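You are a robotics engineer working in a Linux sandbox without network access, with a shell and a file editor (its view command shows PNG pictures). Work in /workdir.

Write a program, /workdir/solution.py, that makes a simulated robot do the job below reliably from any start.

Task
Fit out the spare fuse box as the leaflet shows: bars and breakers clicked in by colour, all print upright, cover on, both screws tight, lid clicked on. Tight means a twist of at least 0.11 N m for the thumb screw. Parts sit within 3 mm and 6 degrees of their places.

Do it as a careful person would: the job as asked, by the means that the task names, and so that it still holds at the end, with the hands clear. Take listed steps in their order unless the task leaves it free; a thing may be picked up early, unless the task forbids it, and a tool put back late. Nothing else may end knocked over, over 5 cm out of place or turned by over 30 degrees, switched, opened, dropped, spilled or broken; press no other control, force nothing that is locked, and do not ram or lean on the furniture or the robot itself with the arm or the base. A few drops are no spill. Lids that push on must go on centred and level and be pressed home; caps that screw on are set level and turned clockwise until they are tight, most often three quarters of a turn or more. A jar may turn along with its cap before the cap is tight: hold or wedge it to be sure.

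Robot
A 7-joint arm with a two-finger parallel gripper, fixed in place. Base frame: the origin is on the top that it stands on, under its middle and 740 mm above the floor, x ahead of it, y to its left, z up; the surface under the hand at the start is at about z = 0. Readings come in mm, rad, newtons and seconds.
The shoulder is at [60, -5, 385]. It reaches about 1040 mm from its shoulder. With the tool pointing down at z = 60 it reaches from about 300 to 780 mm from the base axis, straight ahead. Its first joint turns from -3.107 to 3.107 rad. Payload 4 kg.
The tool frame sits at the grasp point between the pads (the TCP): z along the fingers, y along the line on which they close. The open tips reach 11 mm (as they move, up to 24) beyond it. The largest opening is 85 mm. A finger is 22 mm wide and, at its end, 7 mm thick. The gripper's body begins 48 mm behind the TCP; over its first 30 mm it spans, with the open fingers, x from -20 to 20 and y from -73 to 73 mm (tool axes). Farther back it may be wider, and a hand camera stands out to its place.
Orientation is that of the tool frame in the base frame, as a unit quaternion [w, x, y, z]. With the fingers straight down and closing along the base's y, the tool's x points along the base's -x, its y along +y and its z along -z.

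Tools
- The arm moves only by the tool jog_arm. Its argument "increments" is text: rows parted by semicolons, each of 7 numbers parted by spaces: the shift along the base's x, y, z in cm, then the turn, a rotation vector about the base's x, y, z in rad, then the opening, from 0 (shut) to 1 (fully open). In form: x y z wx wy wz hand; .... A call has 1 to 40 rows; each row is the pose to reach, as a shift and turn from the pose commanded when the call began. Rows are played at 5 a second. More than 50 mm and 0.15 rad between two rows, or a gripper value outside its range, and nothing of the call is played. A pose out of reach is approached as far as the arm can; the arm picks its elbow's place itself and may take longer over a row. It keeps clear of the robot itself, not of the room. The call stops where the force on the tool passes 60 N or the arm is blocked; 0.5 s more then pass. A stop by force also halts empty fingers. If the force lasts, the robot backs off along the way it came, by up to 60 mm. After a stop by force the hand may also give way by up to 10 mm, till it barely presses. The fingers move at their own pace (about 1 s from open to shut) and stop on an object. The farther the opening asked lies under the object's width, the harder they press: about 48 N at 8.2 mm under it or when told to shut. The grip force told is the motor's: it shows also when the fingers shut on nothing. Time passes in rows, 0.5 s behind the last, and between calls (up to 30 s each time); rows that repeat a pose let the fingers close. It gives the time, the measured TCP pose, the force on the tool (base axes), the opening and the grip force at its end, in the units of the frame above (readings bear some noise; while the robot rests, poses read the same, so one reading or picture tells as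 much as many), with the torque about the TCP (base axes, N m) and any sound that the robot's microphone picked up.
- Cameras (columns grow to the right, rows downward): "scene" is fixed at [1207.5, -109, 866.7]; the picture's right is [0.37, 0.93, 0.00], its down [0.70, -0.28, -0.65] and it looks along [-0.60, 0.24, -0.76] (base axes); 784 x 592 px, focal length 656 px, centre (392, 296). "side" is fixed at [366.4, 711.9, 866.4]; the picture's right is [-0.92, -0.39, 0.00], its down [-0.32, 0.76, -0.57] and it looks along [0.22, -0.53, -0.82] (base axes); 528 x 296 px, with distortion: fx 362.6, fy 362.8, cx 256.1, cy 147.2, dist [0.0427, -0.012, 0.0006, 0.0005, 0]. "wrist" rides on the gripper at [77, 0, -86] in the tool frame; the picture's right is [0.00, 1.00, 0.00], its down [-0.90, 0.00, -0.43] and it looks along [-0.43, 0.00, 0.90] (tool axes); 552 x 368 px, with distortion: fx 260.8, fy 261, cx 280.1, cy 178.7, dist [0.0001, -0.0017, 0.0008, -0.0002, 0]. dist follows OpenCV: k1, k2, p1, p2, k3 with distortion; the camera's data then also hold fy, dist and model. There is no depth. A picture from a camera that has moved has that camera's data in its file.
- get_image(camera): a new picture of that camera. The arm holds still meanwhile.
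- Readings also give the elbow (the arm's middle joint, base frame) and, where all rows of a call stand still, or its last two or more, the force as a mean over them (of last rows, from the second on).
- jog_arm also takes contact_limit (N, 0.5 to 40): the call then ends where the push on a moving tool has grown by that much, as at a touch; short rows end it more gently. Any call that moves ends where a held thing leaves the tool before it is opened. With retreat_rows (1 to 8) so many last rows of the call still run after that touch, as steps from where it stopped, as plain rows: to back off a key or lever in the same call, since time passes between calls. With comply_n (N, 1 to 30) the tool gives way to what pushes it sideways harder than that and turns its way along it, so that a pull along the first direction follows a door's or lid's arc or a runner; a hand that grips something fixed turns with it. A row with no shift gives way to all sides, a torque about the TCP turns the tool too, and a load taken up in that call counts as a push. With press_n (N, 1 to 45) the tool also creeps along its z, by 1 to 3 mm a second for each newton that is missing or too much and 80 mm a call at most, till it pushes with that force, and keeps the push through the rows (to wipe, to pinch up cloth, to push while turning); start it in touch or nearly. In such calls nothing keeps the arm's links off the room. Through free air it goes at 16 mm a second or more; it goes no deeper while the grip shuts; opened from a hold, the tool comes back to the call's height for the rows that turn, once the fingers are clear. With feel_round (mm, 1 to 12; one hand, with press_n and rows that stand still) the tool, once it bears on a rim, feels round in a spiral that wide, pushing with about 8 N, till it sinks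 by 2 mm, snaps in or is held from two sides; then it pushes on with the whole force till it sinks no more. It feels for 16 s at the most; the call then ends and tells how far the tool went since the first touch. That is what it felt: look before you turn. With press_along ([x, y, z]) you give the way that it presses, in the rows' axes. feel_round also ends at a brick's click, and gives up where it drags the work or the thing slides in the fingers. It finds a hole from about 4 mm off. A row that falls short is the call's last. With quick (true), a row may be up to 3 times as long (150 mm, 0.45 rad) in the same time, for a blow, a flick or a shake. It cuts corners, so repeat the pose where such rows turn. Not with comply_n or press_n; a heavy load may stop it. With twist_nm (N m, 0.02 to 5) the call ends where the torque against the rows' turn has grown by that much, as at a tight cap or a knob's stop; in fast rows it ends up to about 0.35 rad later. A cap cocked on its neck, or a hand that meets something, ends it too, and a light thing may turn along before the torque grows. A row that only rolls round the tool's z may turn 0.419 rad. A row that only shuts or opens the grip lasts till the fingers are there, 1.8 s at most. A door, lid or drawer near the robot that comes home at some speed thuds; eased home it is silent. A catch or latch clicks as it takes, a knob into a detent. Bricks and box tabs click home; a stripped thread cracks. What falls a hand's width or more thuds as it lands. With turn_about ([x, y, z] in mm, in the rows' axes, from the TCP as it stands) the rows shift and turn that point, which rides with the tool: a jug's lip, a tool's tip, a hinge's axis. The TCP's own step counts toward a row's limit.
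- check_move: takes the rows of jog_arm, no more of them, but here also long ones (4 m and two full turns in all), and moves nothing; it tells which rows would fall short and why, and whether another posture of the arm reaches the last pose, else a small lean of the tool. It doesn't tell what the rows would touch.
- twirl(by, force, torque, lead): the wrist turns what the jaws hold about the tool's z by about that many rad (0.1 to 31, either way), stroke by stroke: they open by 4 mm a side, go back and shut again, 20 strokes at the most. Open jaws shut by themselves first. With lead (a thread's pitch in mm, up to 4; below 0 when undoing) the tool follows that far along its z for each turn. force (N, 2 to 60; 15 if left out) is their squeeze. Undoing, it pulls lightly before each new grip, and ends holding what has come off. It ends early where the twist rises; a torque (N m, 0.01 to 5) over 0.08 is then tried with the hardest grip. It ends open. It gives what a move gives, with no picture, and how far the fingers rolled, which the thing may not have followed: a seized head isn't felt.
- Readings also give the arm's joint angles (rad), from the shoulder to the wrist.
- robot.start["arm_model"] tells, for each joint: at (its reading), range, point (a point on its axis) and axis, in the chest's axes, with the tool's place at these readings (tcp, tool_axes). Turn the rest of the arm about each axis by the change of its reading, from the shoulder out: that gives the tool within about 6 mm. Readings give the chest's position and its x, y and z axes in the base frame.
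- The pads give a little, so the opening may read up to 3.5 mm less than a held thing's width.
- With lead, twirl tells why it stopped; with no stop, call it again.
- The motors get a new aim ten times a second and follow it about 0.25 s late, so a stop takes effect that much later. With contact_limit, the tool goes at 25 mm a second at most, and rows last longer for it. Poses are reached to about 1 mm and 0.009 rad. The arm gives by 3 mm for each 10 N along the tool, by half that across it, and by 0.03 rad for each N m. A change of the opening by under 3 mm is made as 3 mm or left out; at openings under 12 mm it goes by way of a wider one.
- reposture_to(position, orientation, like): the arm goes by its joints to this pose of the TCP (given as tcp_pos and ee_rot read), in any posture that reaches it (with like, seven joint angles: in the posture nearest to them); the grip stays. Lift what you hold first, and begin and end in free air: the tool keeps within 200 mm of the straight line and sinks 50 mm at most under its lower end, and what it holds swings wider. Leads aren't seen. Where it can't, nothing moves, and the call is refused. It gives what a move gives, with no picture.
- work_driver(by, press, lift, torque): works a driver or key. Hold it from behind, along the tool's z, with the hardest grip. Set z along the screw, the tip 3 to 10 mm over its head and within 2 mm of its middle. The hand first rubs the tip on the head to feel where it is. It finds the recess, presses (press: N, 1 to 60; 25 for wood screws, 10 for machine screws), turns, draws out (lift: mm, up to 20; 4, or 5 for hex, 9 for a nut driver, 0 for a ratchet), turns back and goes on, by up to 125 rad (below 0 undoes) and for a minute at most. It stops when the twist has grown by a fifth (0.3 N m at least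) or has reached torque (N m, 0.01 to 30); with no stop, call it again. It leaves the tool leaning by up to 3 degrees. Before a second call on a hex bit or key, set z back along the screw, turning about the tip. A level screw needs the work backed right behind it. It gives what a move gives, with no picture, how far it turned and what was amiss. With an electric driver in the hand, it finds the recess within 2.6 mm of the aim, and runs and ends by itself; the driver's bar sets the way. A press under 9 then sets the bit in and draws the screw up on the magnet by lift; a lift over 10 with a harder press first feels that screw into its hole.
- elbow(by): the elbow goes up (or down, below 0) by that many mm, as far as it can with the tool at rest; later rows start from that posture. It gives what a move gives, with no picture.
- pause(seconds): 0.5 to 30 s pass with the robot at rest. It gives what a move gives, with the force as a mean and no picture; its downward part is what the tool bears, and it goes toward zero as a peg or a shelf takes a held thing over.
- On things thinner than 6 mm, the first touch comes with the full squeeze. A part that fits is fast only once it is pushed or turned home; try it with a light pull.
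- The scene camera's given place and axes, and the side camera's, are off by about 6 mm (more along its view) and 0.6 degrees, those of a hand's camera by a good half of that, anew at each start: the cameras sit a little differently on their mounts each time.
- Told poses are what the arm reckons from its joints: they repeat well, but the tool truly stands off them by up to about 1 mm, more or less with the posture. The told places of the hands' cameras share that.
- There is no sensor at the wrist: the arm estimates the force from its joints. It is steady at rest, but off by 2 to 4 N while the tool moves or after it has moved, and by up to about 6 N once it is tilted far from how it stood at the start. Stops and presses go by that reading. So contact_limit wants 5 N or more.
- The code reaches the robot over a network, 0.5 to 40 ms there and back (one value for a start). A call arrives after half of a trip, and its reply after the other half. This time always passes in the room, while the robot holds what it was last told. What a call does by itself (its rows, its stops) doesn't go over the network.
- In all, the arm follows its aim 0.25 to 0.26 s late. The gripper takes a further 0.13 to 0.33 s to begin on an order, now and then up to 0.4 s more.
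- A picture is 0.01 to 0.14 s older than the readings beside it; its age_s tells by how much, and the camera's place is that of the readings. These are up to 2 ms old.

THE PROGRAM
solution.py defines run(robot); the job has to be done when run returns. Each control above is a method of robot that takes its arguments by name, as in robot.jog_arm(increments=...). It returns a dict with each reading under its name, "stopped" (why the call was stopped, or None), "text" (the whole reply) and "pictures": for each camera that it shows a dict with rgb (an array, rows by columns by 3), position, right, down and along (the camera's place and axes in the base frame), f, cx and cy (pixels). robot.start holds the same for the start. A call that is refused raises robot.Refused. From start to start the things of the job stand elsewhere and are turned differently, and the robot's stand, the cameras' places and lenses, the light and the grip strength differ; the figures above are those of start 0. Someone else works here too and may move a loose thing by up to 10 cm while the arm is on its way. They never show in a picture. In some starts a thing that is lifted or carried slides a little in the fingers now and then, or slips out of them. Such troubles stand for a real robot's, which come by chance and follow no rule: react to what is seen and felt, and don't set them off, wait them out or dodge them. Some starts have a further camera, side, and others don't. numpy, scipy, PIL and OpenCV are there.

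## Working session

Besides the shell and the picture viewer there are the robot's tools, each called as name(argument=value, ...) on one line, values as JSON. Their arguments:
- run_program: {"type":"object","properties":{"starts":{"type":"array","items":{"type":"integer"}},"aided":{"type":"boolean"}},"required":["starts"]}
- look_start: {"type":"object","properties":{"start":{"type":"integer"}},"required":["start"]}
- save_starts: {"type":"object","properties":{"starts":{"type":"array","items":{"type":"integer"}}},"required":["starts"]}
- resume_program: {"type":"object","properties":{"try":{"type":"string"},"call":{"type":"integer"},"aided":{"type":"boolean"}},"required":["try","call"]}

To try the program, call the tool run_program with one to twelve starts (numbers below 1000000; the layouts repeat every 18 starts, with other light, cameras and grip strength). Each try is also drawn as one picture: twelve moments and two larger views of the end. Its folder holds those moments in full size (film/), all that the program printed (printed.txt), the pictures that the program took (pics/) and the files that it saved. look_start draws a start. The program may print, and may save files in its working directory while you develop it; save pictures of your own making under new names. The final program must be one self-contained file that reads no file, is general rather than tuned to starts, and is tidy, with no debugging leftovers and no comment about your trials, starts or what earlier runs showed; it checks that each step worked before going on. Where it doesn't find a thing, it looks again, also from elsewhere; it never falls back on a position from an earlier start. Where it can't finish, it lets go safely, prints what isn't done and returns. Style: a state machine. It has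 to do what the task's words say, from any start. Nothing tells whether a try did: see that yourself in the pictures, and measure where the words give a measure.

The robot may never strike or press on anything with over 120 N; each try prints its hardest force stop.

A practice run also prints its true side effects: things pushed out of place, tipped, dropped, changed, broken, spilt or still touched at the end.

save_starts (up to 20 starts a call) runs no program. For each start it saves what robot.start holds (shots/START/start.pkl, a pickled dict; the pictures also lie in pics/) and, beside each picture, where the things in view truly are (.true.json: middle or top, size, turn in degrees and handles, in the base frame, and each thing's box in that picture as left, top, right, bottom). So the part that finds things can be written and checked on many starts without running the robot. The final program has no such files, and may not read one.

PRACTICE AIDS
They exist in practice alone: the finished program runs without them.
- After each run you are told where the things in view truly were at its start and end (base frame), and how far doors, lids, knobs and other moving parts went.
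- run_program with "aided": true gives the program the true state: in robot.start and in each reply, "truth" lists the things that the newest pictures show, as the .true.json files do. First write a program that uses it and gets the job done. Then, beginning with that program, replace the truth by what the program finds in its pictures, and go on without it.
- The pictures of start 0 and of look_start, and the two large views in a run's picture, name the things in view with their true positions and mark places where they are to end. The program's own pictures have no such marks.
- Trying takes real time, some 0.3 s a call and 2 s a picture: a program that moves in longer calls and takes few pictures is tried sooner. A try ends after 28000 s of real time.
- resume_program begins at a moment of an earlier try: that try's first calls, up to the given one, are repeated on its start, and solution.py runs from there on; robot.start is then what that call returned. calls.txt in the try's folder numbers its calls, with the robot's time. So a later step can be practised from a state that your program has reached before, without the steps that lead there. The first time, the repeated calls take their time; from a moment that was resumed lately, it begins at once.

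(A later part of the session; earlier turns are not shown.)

```bash
cd /workdir; cat src/40_hand.py src/50_arm.py src/60_bench.py
```

```text
# ----------------------------------------------------------------------------
# The hand's bulk, and clearances between sets of boxes
# ----------------------------------------------------------------------------

FULL_OPEN = 85.0
PAD_HALF = 11.0
PAD_LENGTH = 37.5
Boxes = namedtuple('Boxes', 'centre axes half')


def boxes_of(hulls, frame=np.eye(4)):
    hulls = np.asarray(hulls, float).reshape(-1, 2, 3)
    return Boxes(apply(frame, hulls.mean(1)), np.tile(frame[:3, :3], (len(hulls), 1, 1)),
                 np.abs(hulls[:, 1] - hulls[:, 0]) / 2)


def joined(sets):
    return Boxes(*(np.concatenate(field) for field in zip(*sets)))


def moved(boxes, frame):
    return Boxes(apply(frame, boxes.centre), frame[:3, :3] @ boxes.axes, boxes.half)


def clearance(boxes, frames, obstacles, limit=30.0):
    """For each pose of a set of boxes, the least gap to the obstacles (below 0: overlap), up to a limit."""
    frames = np.asarray(frames).reshape(-1, 4, 4)
    result = np.full(len(frames), limit)
    size = np.linalg.norm(boxes.half, axis=1)
    for first in range(0, len(frames), 200):
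        rot, pos = frames[first:first + 200, :3, :3], frames[first:first + 200, :3, 3]
        centre = (rot @ boxes.centre.T).transpose(0, 2, 1) + pos[:, None]
        offset = ((centre.reshape(-1, 3) @ obstacles.axes.transpose(1, 0, 2).reshape(3, -1)).reshape(*centre.shape[:2], -1, 3)
                  - np.einsum('ki,kij->kj', obstacles.centre, obstacles.axes))
        rough = (np.maximum(np.abs(offset) - obstacles.half, 0) ** 2).sum(-1)
        n, i, k = np.nonzero(rough < ((size + limit) ** 2)[:, None])
        t, a, b = offset[n, i, k], obstacles.half[k], boxes.half[i]
        mix = obstacles.axes[k].transpose(0, 2, 1) @ rot[n] @ boxes.axes[i]
        wide = np.abs(mix)
        apart = np.maximum((np.abs(t) - a - (wide * b[:, None]).sum(2)).max(1),
                           (np.abs((mix * t[..., None]).sum(1)) - b - (wide * a[..., None]).sum(1)).max(1))
        close = apart < limit
        n, t, a, b, mix, wide, apart = (v[close] for v in (n, t, a, b, mix, wide, apart))
        for p, q in itertools.product(range(3), repeat=2):
            length = np.sqrt(np.maximum(1 - mix[:, p, q] ** 2, 0))
            between = (np.abs(t[:, p - 1] * mix[:, p - 2, q] - t[:, p - 2] * mix[:, p - 1, q])
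                       - a[:, p - 2] * wide[:, p - 1, q] - a[:, p - 1] * wide[:, p - 2, q]
                       - b[:, q - 2] * wide[:, p, q - 1] - b[:, q - 1] * wide[:, p, q - 2])
            apart = np.where(length > 0.05, np.maximum(apart, between / np.maximum(length, 0.05)), apart)
        np.minimum.at(result, first + n, apart)
    return result


def tip_reach(opening):
    """How far the fingertips reach beyond the TCP; they swing forward as they close."""
    return np.sqrt(57.5 ** 2 - (opening / 2 - 5.7) ** 2) - 33.3


def pad_boxes(opening):
    tip = tip_reach(opening)
    return boxes_of([[(-PAD_HALF, s * opening / 2, tip - PAD_LENGTH), (PAD_HALF, s * (opening / 2 + 7.5), tip)]
                     for s in (-1, 1)])


def link_boxes(opening):
    """The linkage between the palm and the pads."""
    tip, side = tip_reach(opening), opening / 2
    inner, outer = np.array([side + 7.5, tip - 44.5]), np.array([side + 25.5, tip - 51.0])
    crank = np.array([30.6, -83.5])
    distance = np.linalg.norm(outer - crank)
    angle = (np.arctan2(*(outer - crank)[::-1])
             - np.arccos((distance ** 2 + 31.7 ** 2 - 47.6 ** 2) / (2 * distance * 31.7)))
    knuckle = crank + 31.7 * np.array([np.cos(angle), np.sin(angle)])
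    links = [((13.2, -77.5), inner, 19.5, 6.0), (outer, (side + 7.5, tip - 35.0), 13.5, 6.0),
             (knuckle, outer, 13.5, 6.5), (crank, knuckle, 13.5, 8.0),
             ((side + 11.0, tip - 38.0), (side + 6.0, tip - 13.0), 10.0, 4.0)]
    sets = []
    for s, (a, b, half_width, half_depth) in itertools.product((-1, 1), links):
        a, b = np.array([0, s * a[0], a[1]]), np.array([0, s * b[0], b[1]])
        way = unit(b - a)
        sets.append(Boxes([(a + b) / 2], [np.array([X, np.cross(way, X), way]).T],
                          [[half_width, half_depth, np.linalg.norm(b - a) / 2 + 0.7 * half_depth]]))
    return joined(sets)


PALM = boxes_of([[(-22, -40, -90), (22, 40, -63)]])
BODY = boxes_of([[(-32, -38, -110), (32, 38, -82)],
                 [(-46, -34, -330), (46, 34, -105)], [(-34, -46, -330), (34, 46, -105)],
                 [(62, -14, -116), (100, 14, -80)],
                 [(30, -47, -150), (82, 47, -112)],
                 [(-58, -17, -135), (-40, 17, -90)]])
SIGHT = boxes_of([[(-3, -12, -120), (3, 12, -18)]], shift(z=10) @ turn(Y, -39 * DEG))       # from the camera to the pads
FOREARM = boxes_of([[(-42, -42, -330), (42, 42, 35)]])      # about the wrist, with z away from the elbow


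def body_boxes(opening):
    """All of the hand but its pads."""
    return joined([link_boxes(opening), PALM, BODY])


@lru_cache(maxsize=None)
def hand_boxes(opening):
    return joined([pad_boxes(opening), body_boxes(opening)])


def corners_of(boxes):
    return boxes.centre[:, None] + (grid([-1, 1], [-1, 1], [-1, 1]) * boxes.half[:, None]) @ boxes.axes.transpose(0, 2, 1)


def silhouette(view, solids, margin):
    """1 at the pixels that convex solids, given by their corners, cover or come near."""
    covered = np.zeros(view.clear.shape, np.uint8)
    for pixels in view.project(solids):
        cv2.fillConvexPoly(covered, cv2.convexHull(np.round(pixels).astype(np.int32)), 1)
    return cv2.dilate(covered, np.ones((2 * margin + 1,) * 2, np.uint8))


def mask_hand(view, tool, opening, held=None):
    """Marks the pixels of a wrist view that the hand covers. held: the corners of a thing between the pads."""
    fingers = silhouette(view, apply(tool, corners_of(joined([pad_boxes(opening), link_boxes(opening)]))), 2)
    if held is not None:
        between = np.clip(held, [-80, -opening / 2, -40], [60, opening / 2, 100])
        fingers *= 1 - silhouette(view, apply(tool, between[None]), 5)
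    view.clear *= (1 - fingers) * (1 - silhouette(view, apply(tool, corners_of(PALM)), 2))


# ----------------------------------------------------------------------------
# The arm
# ----------------------------------------------------------------------------

DOWN = np.diag([-1.0, 1.0, -1.0])


def tool_rotation(heading, lean=0.0):
    """Fingers down, the camera looking towards heading; a lean swings the fingertips that way."""
    return rotation(Z * heading) @ rotation(-Y * lean) @ DOWN


class Kinematics:
    def __init__(self, start):
        model, chest = start['arm_model'], np.array(start['chest position'])
        self.at, self.limits = np.array(model['at']), np.array(model['range'])
        self.points, self.axes = np.array(model['point']) + chest, unit(np.array(model['axis']))
        self.tool = pose(np.array(model['tool_axes']).T, np.array(model['tcp']) + chest)
        _, points, _ = self.forward(np.zeros(7))
        self.shoulder = np.r_[points[0, :2], points[1, 2]]
        self.upper, self.lower = points[3, 2] - points[1, 2], points[5, 2] - points[3, 2]
        self.hand = np.dot(self.tool[:3, 3] - self.points[5], self.tool[:3, 2])

    def forward(self, joints):
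        """The tool's pose, and a point on each joint's axis with that axis."""
        rot, pos, points, axes = np.eye(3), np.zeros(3), [], []
        for point, axis, angle in zip(self.points, self.axes, joints - self.at):
            points.append(rot @ point + pos)
            axes.append(rot @ axis)
            rot = rot @ rotation(axis * angle)
            pos = points[-1] - rot @ point
        return pose(rot, pos) @ self.tool, np.array(points), np.array(axes)

    def postures(self, frames):
        """Rough joint angles with the elbow straight up, and how far each pose is within reach (mm)."""
        frames = np.asarray(frames).reshape(-1, 4, 4)
        way = frames[:, :3, 2]
        wrist = frames[:, :3, 3] - self.hand * way - self.shoulder
        distance = np.linalg.norm(wrist, axis=1)
        azimuth = np.arctan2(wrist[:, 1], wrist[:, 0])
        bend = np.arccos(np.clip((distance ** 2 - self.upper ** 2 - self.lower ** 2) / (2 * self.upper * self.lower), -1, 1))
        pitch = np.arccos(wrist[:, 2] / distance) - np.arctan2(self.lower * np.sin(bend), self.upper + self.lower * np.cos(bend))
        forearm = Rotation.from_euler('ZY', np.c_[azimuth, pitch + bend]).as_matrix()
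        local = forearm.transpose(0, 2, 1) @ frames[:, :3, :3]
        joints = np.c_[azimuth, pitch, 0 * pitch, bend, -np.arctan2(local[:, 1, 2], local[:, 0, 2]),
                       np.arccos(np.clip(local[:, 2, 2], -1, 1)), np.arctan2(local[:, 2, 1], local[:, 2, 0])]
        return joints, self.upper + self.lower - distance

    def forearms(self, frames):
        """The forearm's pose for each of the tool's, with the elbow straight up."""
        joints = self.postures(frames)[0]
        rot = Rotation.from_euler('ZY', np.c_[joints[:, 0], joints[:, 1] + joints[:, 3]]).as_matrix()
        return poses(rot, frames[:, :3, 3] - self.hand * frames[:, :3, 2])

    def ease(self, frames):
        """Above 0 where the arm takes a pose without straining a joint; 1 for a comfortable one."""
        joints, spare = self.postures(frames)
        radius = self.upper * np.sin(joints[:, 1]) + self.lower * np.sin(joints[:, 1] + joints[:, 3])
        return np.min([(spare - 4) / 40, (radius - 210) / 120, (2.48 - joints[:, 3]) / 0.3,
                       (2.4 - np.abs(joints[:, 4])) / 0.7, (1.98 - joints[:, 5]) / 0.2, (joints[:, 5] - 0.15) / 0.3,
                       (2.8 - np.abs(joints[:, 6])) / 0.5, np.ones(len(joints))], 0)

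    def hub(self, frame, point):
        """A roomy pose high up towards a point, in which the last joint stands as it does for a given pose."""
        roll = np.clip(self.postures(frame)[0][0, 6], -2.3, 2.3)
        return self.forward(np.array([np.arctan2(point[1], point[0]), 0.45, 0, 1.25, 0, np.pi - 1.7, roll]))[0]

    def follow(self, joints, frames):
        """The joint angles at each pose, by the least motion from one to the next."""
        postures = []
        for target in frames:
            for _ in range(3):
                tool, points, axes = self.forward(joints)
                error = np.r_[(target[:3, 3] - tool[:3, 3]) / 300, rotation_vector(target[:3, :3] @ tool[:3, :3].T)]
                jacobian = np.r_[np.cross(axes, tool[:3, 3] - points).T / 300, axes.T]
                joints = joints + jacobian.T @ np.linalg.solve(jacobian @ jacobian.T + 1e-3 * np.eye(6), error)
            postures.append(joints)
        return np.array(postures)

    def strain(self, joints, frames, obstacles):
        """How near its limits a path leads the arm, and how twisted it leaves it; infinite if it can't follow."""
        postures = self.follow(joints, frames)
        tools, points, _ = map(np.array, zip(*map(self.forward, postures)))
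        forearms = [pose(swing(Z, wrist - elbow), wrist) for elbow, wrist in points[:, [3, 5]]]
        spare = np.minimum(postures - self.limits[:, 0], self.limits[:, 1] - postures).min()
        if spare < 0.04 or np.abs(tools - frames).max() > 3 or clearance(FOREARM, forearms, obstacles).min() < 12:
            return np.inf
        return max(0, 1 - spare / 0.2) + max(0, abs(postures[-1, 2]) - 0.4) + max(0, abs(postures[-1, 4]) - 1.8)

    def sweep(self, joints, start, end):
        """The poses on the way from start to end when all joints turn evenly."""
        last = self.follow(self.postures(end)[0][0], [end])[0]
        stops = [self.forward(joints + share * (last - joints))[0] for share in span(0, 1, 0.11 / (np.abs(last - joints).sum() / 1.3 + 0.11))[1:-1]]
        return [frame for a, b in zip([start] + stops, stops + [end]) for frame in line(a, b)]


def refined(frames):
    """A path with poses put in between, for checking clearances."""
    return frames[:1] + [frame for a, b in zip(frames, frames[1:]) for frame in line(a, b, 16, 0.07)]


def line(start, end, step=45.0, angle_step=0.13, extra_roll=0.0):
    """Poses after start up to end: the tool's z swings the short way while it rolls about that z."""
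    tilt = rotation_vector(swing(start[:3, 2], end[:3, 2]))
    roll = yaw_of((rotation(tilt) @ start[:3, :3]).T @ end[:3, :3]) + extra_roll
    count = max(1, int(np.ceil(max(gap(start, end)[0] / step, np.hypot(np.linalg.norm(tilt), roll) / angle_step))))
    return [pose(rotation(tilt * t) @ start[:3, :3] @ rotation(Z * roll * t), start[:3, 3] + t * (end[:3, 3] - start[:3, 3]))
            for t in np.arange(1, count + 1) / count]


class Arm:
    """Sends poses as rows and keeps the newest readings."""

    def __init__(self, robot):
        self.robot = robot
        self.reading = robot.start
        self.kinematics = Kinematics(robot.start)
        self.asked = min(FULL_OPEN, robot.start['gripper_width'])
        self.clicked = False

    @property
    def tool(self):
        w, x, y, z = self.reading['ee_rot']
        return pose(Rotation.from_quat([x, y, z, w]).as_matrix(), self.reading['tcp_pos'])

    @property
    def joints(self):
        return np.array(self.reading['joint angles'])

    @property
    def opening(self):
        return min(FULL_OPEN, self.reading['gripper_width'])

    @property
    def force(self):
        return np.array(self.reading.get('mean force', self.reading['force']))

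    def holds(self, width):
        return self.asked < width and -4.5 < self.opening - width < 2.5

    def call(self, name, **arguments):
        self.reading = getattr(self.robot, name)(**arguments)
        self.clicked |= any(line.startswith('heard') and ('snap' in line or 'click' in line) for line in self.reading['text'].splitlines())
        return self.reading

    def rows(self, frames, start):
        values = [np.r_[(frame[:3, 3] - start[:3, 3]) / 10, rotation_vector(frame[:3, :3] @ start[:3, :3].T),
                        np.clip(self.asked / FULL_OPEN, 0, 1)] for frame in frames]
        return '; '.join(' '.join(f'{v:.4f}' for v in row) for row in values)

    def play(self, frames, **options):
        """Runs through poses in as few calls as may be. False if a call was stopped."""
        frames, start = list(frames), self.tool
        while frames:
            count = 1
            while count < min(40, len(frames)) and gap(start, frames[count])[1] < 2.9:
                count += 1
            if self.call('jog_arm', increments=self.rows(frames[:count], start), **options)['stopped']:
                return False
            start, frames = frames[count - 1], frames[count:]
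            if frames and (gap(start, self.tool)[0] > 10 or gap(start, self.tool)[1] > 0.1):
                return False
        return True

    def move(self, target, step=45.0, rest=1, **options):
        return self.play(line(self.tool, target, step) + [target] * rest, **options)

    def nudge(self, offset):
        """Shifts the commanded pose, from which the tool stands off while it bears on something."""
        return self.move(shift(*offset) @ self.tool, 8, rest=2)

    def set_fingers(self, opening):
        self.asked = opening
        self.play([self.tool])

    def lift_elbow(self):
        """Takes back the sag that the elbow gathers over many moves."""
        kinematics = self.kinematics
        top = kinematics.shoulder[2] + kinematics.upper * np.cos(kinematics.postures(self.tool)[0][0, 1])
        if top - self.reading['elbow'][2] > 15:
            self.call('elbow', by=float(top - self.reading['elbow'][2]))

    def repose(self, target):
        """Goes to a pose in free air by the joints, into the posture with the elbow up."""
        x, y, z, w = Rotation.from_matrix(target[:3, :3]).as_quat()
        self.call('reposture_to', position=target[:3, 3].tolist(), orientation=[w, x, y, z],
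                  like=self.kinematics.postures(target)[0][0].tolist())


# ----------------------------------------------------------------------------
# What stands on the bench
# ----------------------------------------------------------------------------

COLOUR_NAMES = {GREEN: 'green', RED: 'red', BLUE: 'blue', YELLOW: 'yellow', PURPLE: 'purple'}
TABLE_SLAB = [(-1500, -1500, -200), (1500, 1500, 0)]
ROBOT_STAND = [[(-200, -110, 0), (120, 260, 115)], [(0, -65, 0), (120, 55, 480)], [(-100, 120, 0), (0, 220, 1000)]]
SCREW_RISE = 4.3        # how far a screw's head stands off the cover before it is turned
GROUND_GIVE = 1.0       # the fingers may come this much nearer to table and board than to anything else


class Thing:
    """pose: where it is, or None while that isn't known.

    place: its pose in the box when it is fitted.
    approach: offsets from that place at which it halts on its way in.
    proud: how far above its place it may come to bear, if it is rightly set.
    """

    def __init__(self, name, kind, place=np.eye(4), approach=(), proud=3.8):
        self.name, self.kind, self.shape = name, kind, kind.shape
        self.place, self.approach, self.proud = place, approach, proud
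        self.pose = None
        self.fitted = False
        self.setbacks = 0

    @property
    def middle(self):
        return apply(self.pose, self.shape.middle)


class Bench:
    def __init__(self):
        self.board = None
        self.leaflet = None
        self.box = Thing('fuse box', BOX)
        self.box.fitted = True
        self.holder = Thing('screw holder', HOLDER)
        self.bars = [Thing(COLOUR_NAMES[colour] + ' bar', BARS[colour], shift(x, 55, 21), [(0, 0, 45), (0, 0, 14)])
                     for colour, x in ((BLUE, -40), (GREEN, 40))]
        beside = [(2.5, 0, 80), (2.5, 0, 24)]
        self.modules = [Thing('main switch', MAIN, shift(-45, 0, 8.5), beside)]
        self.modules += [Thing(COLOUR_NAMES[colour] + ' breaker', BREAKERS[colour], shift(18 * k - 18, 0, 8.5), beside)
                         for k, colour in enumerate(STRIP)]
        self.cover = Thing('cover', COVER, shift(0, 0, 22), [(0, -110, 85), (0, 0, 72), (0, 0, 28)], 2.0)
        self.screws = [Thing(side + ' screw', SCREW, shift(x, 0, 48 + SCREW_RISE), [(0, 0, 40), (0, 0, 16)], 3.5)
                       for side, x in (('left', -105), ('right', 105))]
        self.lid = Thing('lid', LID, shift(0, 0, 68.5), [(0, 0, 45), (0, 0, 20)])
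        # The leaflet's steps; within one, the order is free.
        self.steps = [self.bars, *([module] for module in self.modules), [self.cover], self.screws, [self.lid]]
        self.parts = sum(self.steps, [])
        self.things = [self.box, self.holder] + self.parts

    @property
    def anchor(self):
        """The thing by which the box's pose is seen."""
        return self.cover if self.cover.fitted else self.box

    def put(self, thing, frame):
        """Notes where a thing is; the box and its fitted parts go together."""
        thing.pose = frame
        if thing.fitted:
            box = frame @ inverse(thing.place)
            box = shift(*box[:2, 3], BOARD.bounds[1, 2]) @ turn(Z, yaw_of(box))
            for other in self.things:
                if other.fitted:
                    other.pose = box @ other.place

    def over(self, goal, offset):
        """A pose shifted in the box's axes."""
        return shift(*self.box.pose[:3, :3] @ offset) @ goal

    def others(self, *without):
        """Shape and pose of all that is known, but for some things."""
        fixed = [(BOARD, self.board), (LEAFLET, self.leaflet)]
        loose = [(thing.shape, thing.pose) for thing in self.things if thing not in without]
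        return [(shape, frame) for shape, frame in fixed + loose if frame is not None]

    def obstacles(self, *without):
        sunk = shift(z=-GROUND_GIVE)
        sets = [boxes_of(TABLE_SLAB, sunk), boxes_of(ROBOT_STAND)]
        for shape, frame in self.others(*without):
            if shape is LEAFLET:
                sets.append(boxes_of([(-214, -4, -150), (214, 304, 6)], frame))
            else:
                sets.append(boxes_of(shape.hulls, sunk @ frame if shape is BOARD else frame))
        return joined(sets)

    def places(self, around=None, reach=0):
        """Points on a fine grid: over the board and the table beside it, or about a point."""
        if around is None:
            return apply(self.board, grid(span(-530, 530, 4), span(-240, 320, 4), [0]))[:, :2]
        offsets = grid(*[span(-reach, reach, 4)] * 2)
        return around[:2] + offsets[np.linalg.norm(offsets, axis=1) <= reach]
```

```bash
cd /workdir; cat src/65_plan.py src/70_eye.py
```

```text
# ----------------------------------------------------------------------------
# Planning grips, regrasps, viewpoints and routes
# ----------------------------------------------------------------------------

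LEAST_GAP = 1.8
MOST_LEAN = 62 * DEG
STANDOFF = 90.0
# One row per grip: the tool's pose in the thing, the width held, a merit, and a number shared by like grips.
Grips = namedtuple('Grips', 'tool width merit group')
# A grip, where the thing is to go with it, and whether that is its place.
Plan = namedtuple('Plan', 'tool width goal final')


def only(grips, which):
    return Grips(*(field[which] for field in grips))


def opening_for(width):
    return min(FULL_OPEN, width + 10)


@lru_cache(maxsize=None)
def grips_of(kind):
    """All the ways in which the pads can take a thing without the hand meeting it elsewhere."""
    rows = []
    for rank, (axis, (low, high), first, second) in enumerate(kind.faces):
        across, one, two = np.roll(np.eye(3), -axis, 0)
        face = grid([(low + high) / 2], spread(*first, 1), spread(*second, 1)) @ [across, one, two]
        width = float(high - low)
        whole = min(np.ptp(first), 20) * min(np.ptp(second), 20)
        tools, merits, groups = [], [], []
        for group, (tilt, side) in enumerate(grid(np.arange(0, 360, 7.5) * DEG, [-1, 1])):
            way = np.cos(tilt) * one + np.sin(tilt) * two
            rot = np.array([np.cross(side * across, way), side * across, way]).T
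            aside, _, deep = ((face - face.mean(0)) @ rot).T
            wide = max(np.ptp(first), np.ptp(second)) > 45
            if wide:
                offsets = grid(np.arange(-60, 61, 6.0), np.arange(-60, 61, 3.0))
            else:
                offsets = grid([-9, -6, -4, -2, -1, 0, 1, 2, 4, 6, 9], deep.max() + np.arange(-14.5, 7, 1.0))
            touch = (np.abs(aside - offsets[:, :1]) < PAD_HALF) & (np.abs(deep - offsets[:, 1:] + 12) < 12)
            share = touch.sum(1) / whole
            off_middle = np.linalg.norm(touch @ (face - face.mean(0)), axis=1) / (touch.sum(1) + 1)
            merit = np.sqrt(share) - 0.005 * off_middle - (0 if wide else 0.01) * np.abs(offsets[:, 0]) - 0.15 * (rank > 0)
            keep = share > 0.2
            tools.append(poses(rot, face.mean(0) + (offsets[keep] - [0, tip_reach(width)]) @ rot.T[::2]))
            merits.append(merit[keep])
            groups.append(np.full(keep.sum(), 100 * rank + group))
        tools, merits, groups = map(np.concatenate, (tools, merits, groups))
        keep = clearance(hand_boxes(width + 2), tools, boxes_of(kind.shape.hulls), 2.0) > 0.8
        rows.append((tools[keep], np.full(keep.sum(), width), merits[keep], groups[keep]))
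    return Grips(*map(np.concatenate, zip(*rows)))


@lru_cache(maxsize=None)
def clears(kind, rest):
    """Which of the grips keep the hand above the level top on which the thing is set down."""
    grips = grips_of(kind)
    tools = shift(z=SCREW_RISE * (kind is SCREW and rest == 0)) @ kind.rests[rest] @ grips.tool
    result = tools[:, 2, 2] < -np.cos(MOST_LEAN)
    for width in np.unique(grips.width):
        which = np.flatnonzero(result & (grips.width == width))
        corners = corners_of(hand_boxes(width)).reshape(-1, 3)
        result[which] = (tools[which, 2, :3] @ corners.T + tools[which, 2, 3:]).min(1) > LEAST_GAP - GROUND_GIVE / 2
    return result


@lru_cache(maxsize=None)
def ladder(kind):
    """The rests from which a thing can be stood up, the nearest first, each with the grips that lead on from it."""
    rungs, reached = {}, clears(kind, 0)
    for _ in range(2):
        for rest in range(1, len(kind.rests)):
            if rest not in rungs and (clears(kind, rest) & reached).any():
                rungs[rest] = only(grips_of(kind), clears(kind, rest) & reached)
        reached = np.any([reached] + [clears(kind, rest) for rest in rungs], 0)
    return rungs


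def way_out(tools):
    """The direction in which the open hand leaves a grip: between straight back and straight up."""
    across = tools[..., :3, 1]
    return unit(unit(Z - across * across[..., 2:]) - tools[..., :3, 2])


def backed(tools, distance):
    return poses(tools[..., :3, :3], tools[..., :3, 3] + distance * way_out(tools))


def centred(held, grip):
    """The pose in the tool that a thing takes as the pads, at about the planned grip, shut on it."""
    middle, across = apply(held, grip[:3, 3]), held[:3, :3] @ grip[:3, 1]
    return nudged(held, np.r_[-middle[1] * Y, rotation_vector(swing(across, Y))], middle)


def raised(frame, height):
    return shift(z=max(0, height - frame[2, 3])) @ frame


def best_of_groups(grips, count):
    order = np.lexsort((-grips.merit, grips.group))
    rank = np.arange(len(order)) - np.searchsorted(grips.group[order], grips.group[order])
    return only(grips, order[rank < count])


def best_few(grips, count):
    grips = best_of_groups(grips, 1)
    return only(grips, np.argsort(-grips.merit)[:count])


class Planner:
    def __init__(self, bench, kinematics):
        self.bench, self.kinematics = bench, kinematics

    def merits(self, tools, widths, obstacles):
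        """How well the hand can come to grips at these poses and leave them; minus infinity where it can't."""
        ease, down = np.zeros(len(tools)), tools[:, 2, 2] < -np.cos(MOST_LEAN)
        if down.any():
            ease[down] = np.minimum(*(self.kinematics.ease(backed(tools[down], distance)) for distance in (0, STANDOFF)))
        room = np.where(ease > 0, 6.0, -1)
        if (ease > 0).any():
            room[ease > 0] = clearance(FOREARM, self.kinematics.forearms(tools[ease > 0]), obstacles, 36.0) - 30
        for width in np.unique(widths):
            opening = opening_for(width)
            for gape, distance in ((width, 0), (opening, 0), (opening, 12), (opening, 30), (opening, 55), (opening, STANDOFF)):
                left = np.flatnonzero((widths == width) & (room > LEAST_GAP))
                room[left] = np.minimum(room[left], clearance(hand_boxes(gape), backed(tools[left], distance), obstacles, 6.0))
        lean = np.arccos(np.clip(-tools[:, 2, 2], -1, 1))
        merits = np.where(room > LEAST_GAP, 0.3 * np.sqrt(np.abs(room) / 6) + 0.3 * ease - 0.25 * lean ** 2, -np.inf)
        merits[room > LEAST_GAP] -= 0.3 * (clearance(SIGHT, tools[room > LEAST_GAP], obstacles, 1.0) < 0)
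        return merits

    def table(self, thing, grips, frames):
        """The merit of the hand's pose for each pose of the thing and each grip."""
        tools = (np.reshape(frames, (-1, 1, 4, 4)) @ grips.tool).reshape(-1, 4, 4)
        merits = self.merits(tools, np.tile(grips.width, len(frames)), self.bench.obstacles(thing))
        return merits.reshape(len(frames), len(grips.width))

    def usable(self, thing, grips, frames):
        """Those of the grips that work in one of these poses of the thing, with that merit added."""
        merits = self.table(thing, grips, frames).max(0)
        return only(grips._replace(merit=grips.merit + merits), np.isfinite(merits))

    def pair(self, thing, grips, goals, bonus, final):
        """The best plan that puts the thing with one of the grips at one of the goals, or None."""
        merits = self.table(thing, grips, goals) + grips.merit + np.reshape(bonus, (-1, 1))
        if not np.isfinite(merits).any():
            return None
        goal, grip = np.unravel_index(merits.argmax(), merits.shape)
        return Plan(grips.tool[grip], grips.width[grip], goals[goal], final)

    def spots(self, thing, rest, *grip_sets):
        """Poses in which the thing can be set down on the board, in reach with a grip of each set, and a bonus for each."""
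        bench = self.bench
        lying = shift(*-apply(thing.kind.rests[rest], thing.shape.middle)[:2], 10) @ thing.kind.rests[rest]
        x, y, yaw = grid(span(-400, 400, 25), span(-125, 125, 25), np.arange(0, 360, 22.5) * DEG).T
        goals = poses(rotations(np.outer(yaw, Z)), np.c_[x, y, 0 * x]) @ lying
        inside = (BOARD.bounds[1, :2] - np.abs(goals[:, :2, :3] @ thing.shape.corners.T + goals[:, :2, 3:]).max(2)).min(1)
        goals = bench.board @ goals
        loose = joined([boxes_of(shape.hulls, frame) for shape, frame in bench.others(thing) if shape is not BOARD])
        room = clearance(boxes_of(thing.shape.bounds), goals, loose, 45.0)
        bonus = (0.3 * room / 45 + 0.2 * np.minimum(inside, 45) / 45
                 - np.abs(np.linalg.norm(goals[:, :2, 3], axis=1) - 550) / 1500
                 - np.linalg.norm(goals[:, :2, 3] - thing.middle[:2], axis=1) / 3000)
        ease = np.min([self.kinematics.ease(goals[:, None] @ best_few(grips, 8).tool).reshape(len(goals), -1).max(1)
                       for grips in grip_sets], 0)
        usable = np.flatnonzero((inside > 4) & (room > 8) & (ease > 0))
        chosen = usable[distinct(thing.shape, goals[usable], (bonus + 0.3 * ease)[usable], 400, 12)]
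        return goals[chosen], bonus[chosen]

    def set_down(self, thing, rest, onward):
        """A plan that sets the thing down in one of its rests, where one of the onward grips can take it."""
        grips = self.usable(thing, only(grips_of(thing.kind), clears(thing.kind, rest)), [thing.pose])
        if not len(grips.merit) or not len(onward.merit):
            return None
        onward = best_few(onward, 12)
        goals, bonus = self.spots(thing, rest, grips, onward)
        if not len(goals):
            return None
        bonus = bonus + (self.table(thing, onward, goals) + onward.merit).max(1)
        best = np.argsort(-bonus)[:max(1, min(120, np.isfinite(bonus).sum()))]
        return self.pair(thing, best_few(grips, 24), goals[best], bonus[best], False)

    def lay_aside(self, thing, tool, width):
        """A plan that sets a held thing down with the grip that the hand has on it, or None."""
        thing.pose = thing.kind.canonical(thing.pose, -tool[:3, 2])
        grip = Grips((inverse(thing.pose) @ tool)[None], np.array([width]), np.zeros(1), np.zeros(1))
        for lift, rest in itertools.product((0, 4, 10, 18), range(thing.kind is SCREW, len(thing.kind.rests))):
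            goals, bonus = self.spots(thing, rest, grip)
            plan = self.pair(thing, grip, shift(z=lift) @ goals, bonus, False) if len(goals) else None
            if plan:
                return plan
        return None

    def plan(self, thing):
        """The next move of a thing: to its place, else to stand upright, else to lie where it can be stood up."""
        kind, grips = thing.kind, grips_of(thing.kind)
        goals = self.bench.box.pose @ thing.place @ kind.spins
        central = np.abs(grips.tool[:, 0, 3]) < (np.inf if kind.knob is None else 15)
        final = only(grips, (grips.tool[:, 2, 2] < 1e-6 - np.cos(kind.slant)) & (grips.group < 100) & central)
        final = only(final, np.isfinite(self.table(thing, final, goals[::1 if kind.turns else 3]).max(0)))
        thing.pose = kind.canonical(thing.pose, Z)
        if kind is SCREW and abs(thing.pose[2, 2]) > 0.9:
            thing.pose = self.easiest_spin(thing, grips)
        plan = self.pair(thing, best_of_groups(self.usable(thing, final, [thing.pose]), 40 if kind.turns else 6), goals, 0, True)
        if kind is not SCREW:
            plan = plan or self.set_down(thing, 0, final)
        for rest, onward in ladder(kind).items():
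            plan = plan or self.set_down(thing, rest, onward)
        return plan

    def easiest_spin(self, thing, grips):
        """The pose of a round thing that stands, so turned about its axis that its grips are best had."""
        frames, grips = thing.pose @ thing.kind.spins[:12], best_of_groups(grips, 4)
        return frames[(self.table(thing, grips, frames) + grips.merit).max(1).argmax()]

    def viewpoint(self, point, distance, tool, camera, load, obstacles, unlike=()):
        """A pose near the tool's that has a point in clear view, from another side than some eyes; or None."""
        heading, lean = grid(np.arange(0, 360, 15) * DEG, np.array([-25, -12, 0, 15, 30, 45]) * DEG).T
        rot = np.array([tool_rotation(*angles) for angles in zip(heading, lean)])
        eyes = point - distance * rot @ unit(camera[:3, 2] - 0.08 * camera[:3, 1])
        tools = poses(rot, eyes - rot @ camera[:3, 3])
        ease = self.kinematics.ease(tools)
        cost = np.array([gap(tool, other)[1] for other in tools]) * 0.3 + 0.6 * np.abs(lean + 0.1) - ease
        for eye in unlike:
            cost += 3 * np.maximum(0.5 - np.arccos(np.clip(unit(eyes - point) @ unit(eye - point), -1, 1)), 0)
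        usable = (ease > 0.1) & (clearance(load, tools, obstacles, 25.0) >= 25)
        usable &= clearance(FOREARM, self.kinematics.forearms(tools), obstacles, 35.0) >= 35
        others = [(shape, frame) for shape, frame in self.bench.others()
                  if np.linalg.norm(apply(frame, shape.middle) - point) > 20]
        for index in np.flatnonzero(usable):
            cost[index] += 2 * hidden(eyes[index], point[None] + 5 * Z, others)[0]
        return tools[np.where(usable, cost, np.inf).argmin()] if usable.any() else None

    def route(self, start, joints, target, load, obstacles, onward=()):
        """Poses that lead up, across and down to the target and let the arm go on from there; or None."""
        kinematics, best = self.kinematics, (np.inf, None)
        ways = [lambda a, b, roll=roll: line(a, b, extra_roll=roll) for roll in (0, 2 * np.pi, -2 * np.pi)]
        ways.insert(1, lambda a, b: kinematics.sweep(kinematics.follow(joints, line(start, a))[-1], a, b))
        for way, lowest in itertools.product(ways, (20, 160)):
            for height in range(lowest if self.bench.leaflet is not None else 300, 420, 20):
                up, over = raised(start, height), raised(target, height)
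                cruise = way(up, over)
                if clearance(load, refined([up] + cruise), obstacles, 16.0).min() >= 16:
                    break
            else:
                continue
            rise = line(start, up) + [up] if height > start[2, 3] else []
            descent = [over] + line(over, target) if height > target[2, 3] else []
            path = rise + cruise + descent
            strain = kinematics.strain(joints, path + list(onward), obstacles)
            if strain + 0.02 * len(path) < best[0]:
                best = (strain + 0.02 * len(path), path)
            if strain < 0.3:
                break
        return best[1]


# ----------------------------------------------------------------------------
# Keeping track of the things with the wrist camera
# ----------------------------------------------------------------------------

FOUND = 0.3         # the least score of a fit that is believed
IN_SIGHT = 0.2      # the same for a thing that is known to be there
IN_HAND = np.array([1, 0.15, 1, 0.15, 1, 0.15])


class Eye:
    def __init__(self, arm, bench):
        self.arm, self.bench = arm, bench
        self.gain, self.mount, self.calibrated = np.ones(3), np.eye(4), False
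        self.told = inverse(arm.tool) @ View(arm.reading['pictures']['wrist'], self.gain).told

    @property
    def camera(self):
        """The camera's pose in the tool."""
        return self.told @ self.mount

    def picture(self, camera):
        return self.arm.robot.get_image(camera=camera)['pictures'][camera]

    def look(self, held=None):
        """A new view. held: the thing between the pads, if any."""
        view, tool = View(self.picture('wrist'), self.gain, self.mount), self.arm.tool
        mask_hand(view, tool, self.arm.opening, held and apply(inverse(tool) @ held.pose, held.shape.corners))
        return view

    def balance(self, views):
        """Sets the colours by the mat in these views, and returns them so corrected."""
        self.gain = colour_gain([view.picture for view in views])
        balanced = [View(view.picture, self.gain, self.mount) for view in views]
        for new, old in zip(balanced, views):
            new.clear = old.clear
        return balanced

    def refit(self, thing, views, reach=4, frame=None):
        """The fit of a thing that rests near where it is thought to be: squarely on a face, unless it is seen to lean."""
        frame = thing.pose if frame is None else frame
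        shape, others, reaches = thing.shape, self.bench.others(thing), (2 * reach, reach, 2, 2)
        square = frame if thing.fitted else settled(thing.kind, frame, others)
        square = rated(shape, fit(shape, square, views, others, [6, 6, 0.4, 0.002, 0.002, 0.1], reaches), views)
        if thing.fitted:
            return square
        leaning = rated(shape, fit(shape, frame, views, others, [6, 6, 1.0, 0.05, 0.05, 0.1], reaches), views)
        return leaning if leaning.score > square.score + 0.05 else square

    def track(self, thing, view, earlier=()):
        """Brings a thing's pose up to date from a new view. False if it has been moved or is gone."""
        shape, others = thing.shape, self.bench.others(thing)
        stayed = self.refit(thing, [view])
        if stayed.count < 0.5 * Outline(shape, thing.pose, view, (), 1).worth.sum() or thing.fitted and stayed.count < 100:
            return True
        guesses = poses(np.eye(3), grid(*[span(-100, 100, 5)] * 2, [0])) @ thing.pose
        other = best_fit(shape, guesses, [view], others, LEVEL)
        if stayed.score < FOUND or other.score > stayed.score + 0.1 and gap(other.pose, stayed.pose)[0] > 5:
            return False
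        if earlier:
            jointly = self.refit(thing, [*earlier, view], 2)
            alone = rated(shape, fit(shape, jointly.pose, [view], others, [0.3] * 3 + [0.002] * 3, (2,)), [view])
            stayed = jointly if alone.score > stayed.score - 0.12 else stayed
        self.bench.put(thing, stayed.pose)
        return True

    def find(self, thing, views, places):
        """Searches the views for a thing. False if it doesn't show."""
        others = self.bench.others(thing)
        results = [search(thing.kind, views, others, places)]
        if thing.pose is not None:
            results.append(self.refit(thing, views))
        if thing.kind.tumbles and max([result.score for result in results if result] + [0]) < FOUND + 0.1:
            results.append(search(thing.kind, views, others, places, anyhow=True))
        best = max(filter(None, results), key=lambda result: result.score, default=None)
        if best is None or best.score < FOUND:
            return False
        self.bench.put(thing, self.refit(thing, views, 2, best.pose).pose)
        return True

    def in_hand(self, thing, view):
        """The fit of a thing between the pads, and whether it has slid from where it was thought to be."""
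        shape, others, across = thing.shape, self.bench.others(thing), self.arm.tool[:3, 1]
        aside = unit(np.cross(across, thing.middle - view.eye))
        axes = np.array([aside, across, np.cross(aside, across)]).T
        freedom = IN_HAND * [1, 1, 0.05 if thing.kind is SCREW else 1, 1, 1, 1]      # a screw hardly shows its distance
        stayed = rated(shape, fit(shape, thing.pose, [view], others, [0.5] * 3 + [0.012] * 3, (3, 2), axes), [view])
        frames, scores = climb(shape, np.tile(thing.pose, (10, 1, 1)), [view], freedom, (5, 5, 4, 3, 2, 1.5), axes)
        slides = [rated(shape, fit(shape, frame, [view], others, freedom * [4, 4, 4, 0.1, 0.1, 0.1], (4, 2, 2), axes), [view])
                  for frame in [thing.pose, *frames[np.argsort(-scores)[:3]]]]

        def credit(result):
            miss, angle = thing.kind.misfit(result.pose, thing.pose)
            return result.score - 0.01 * abs(miss @ axes[:, 2]) - 0.3 * angle
        slid = max(slides, key=credit)
        return (slid, True) if credit(slid) > stayed.score + 0.07 else (stayed, False)
```

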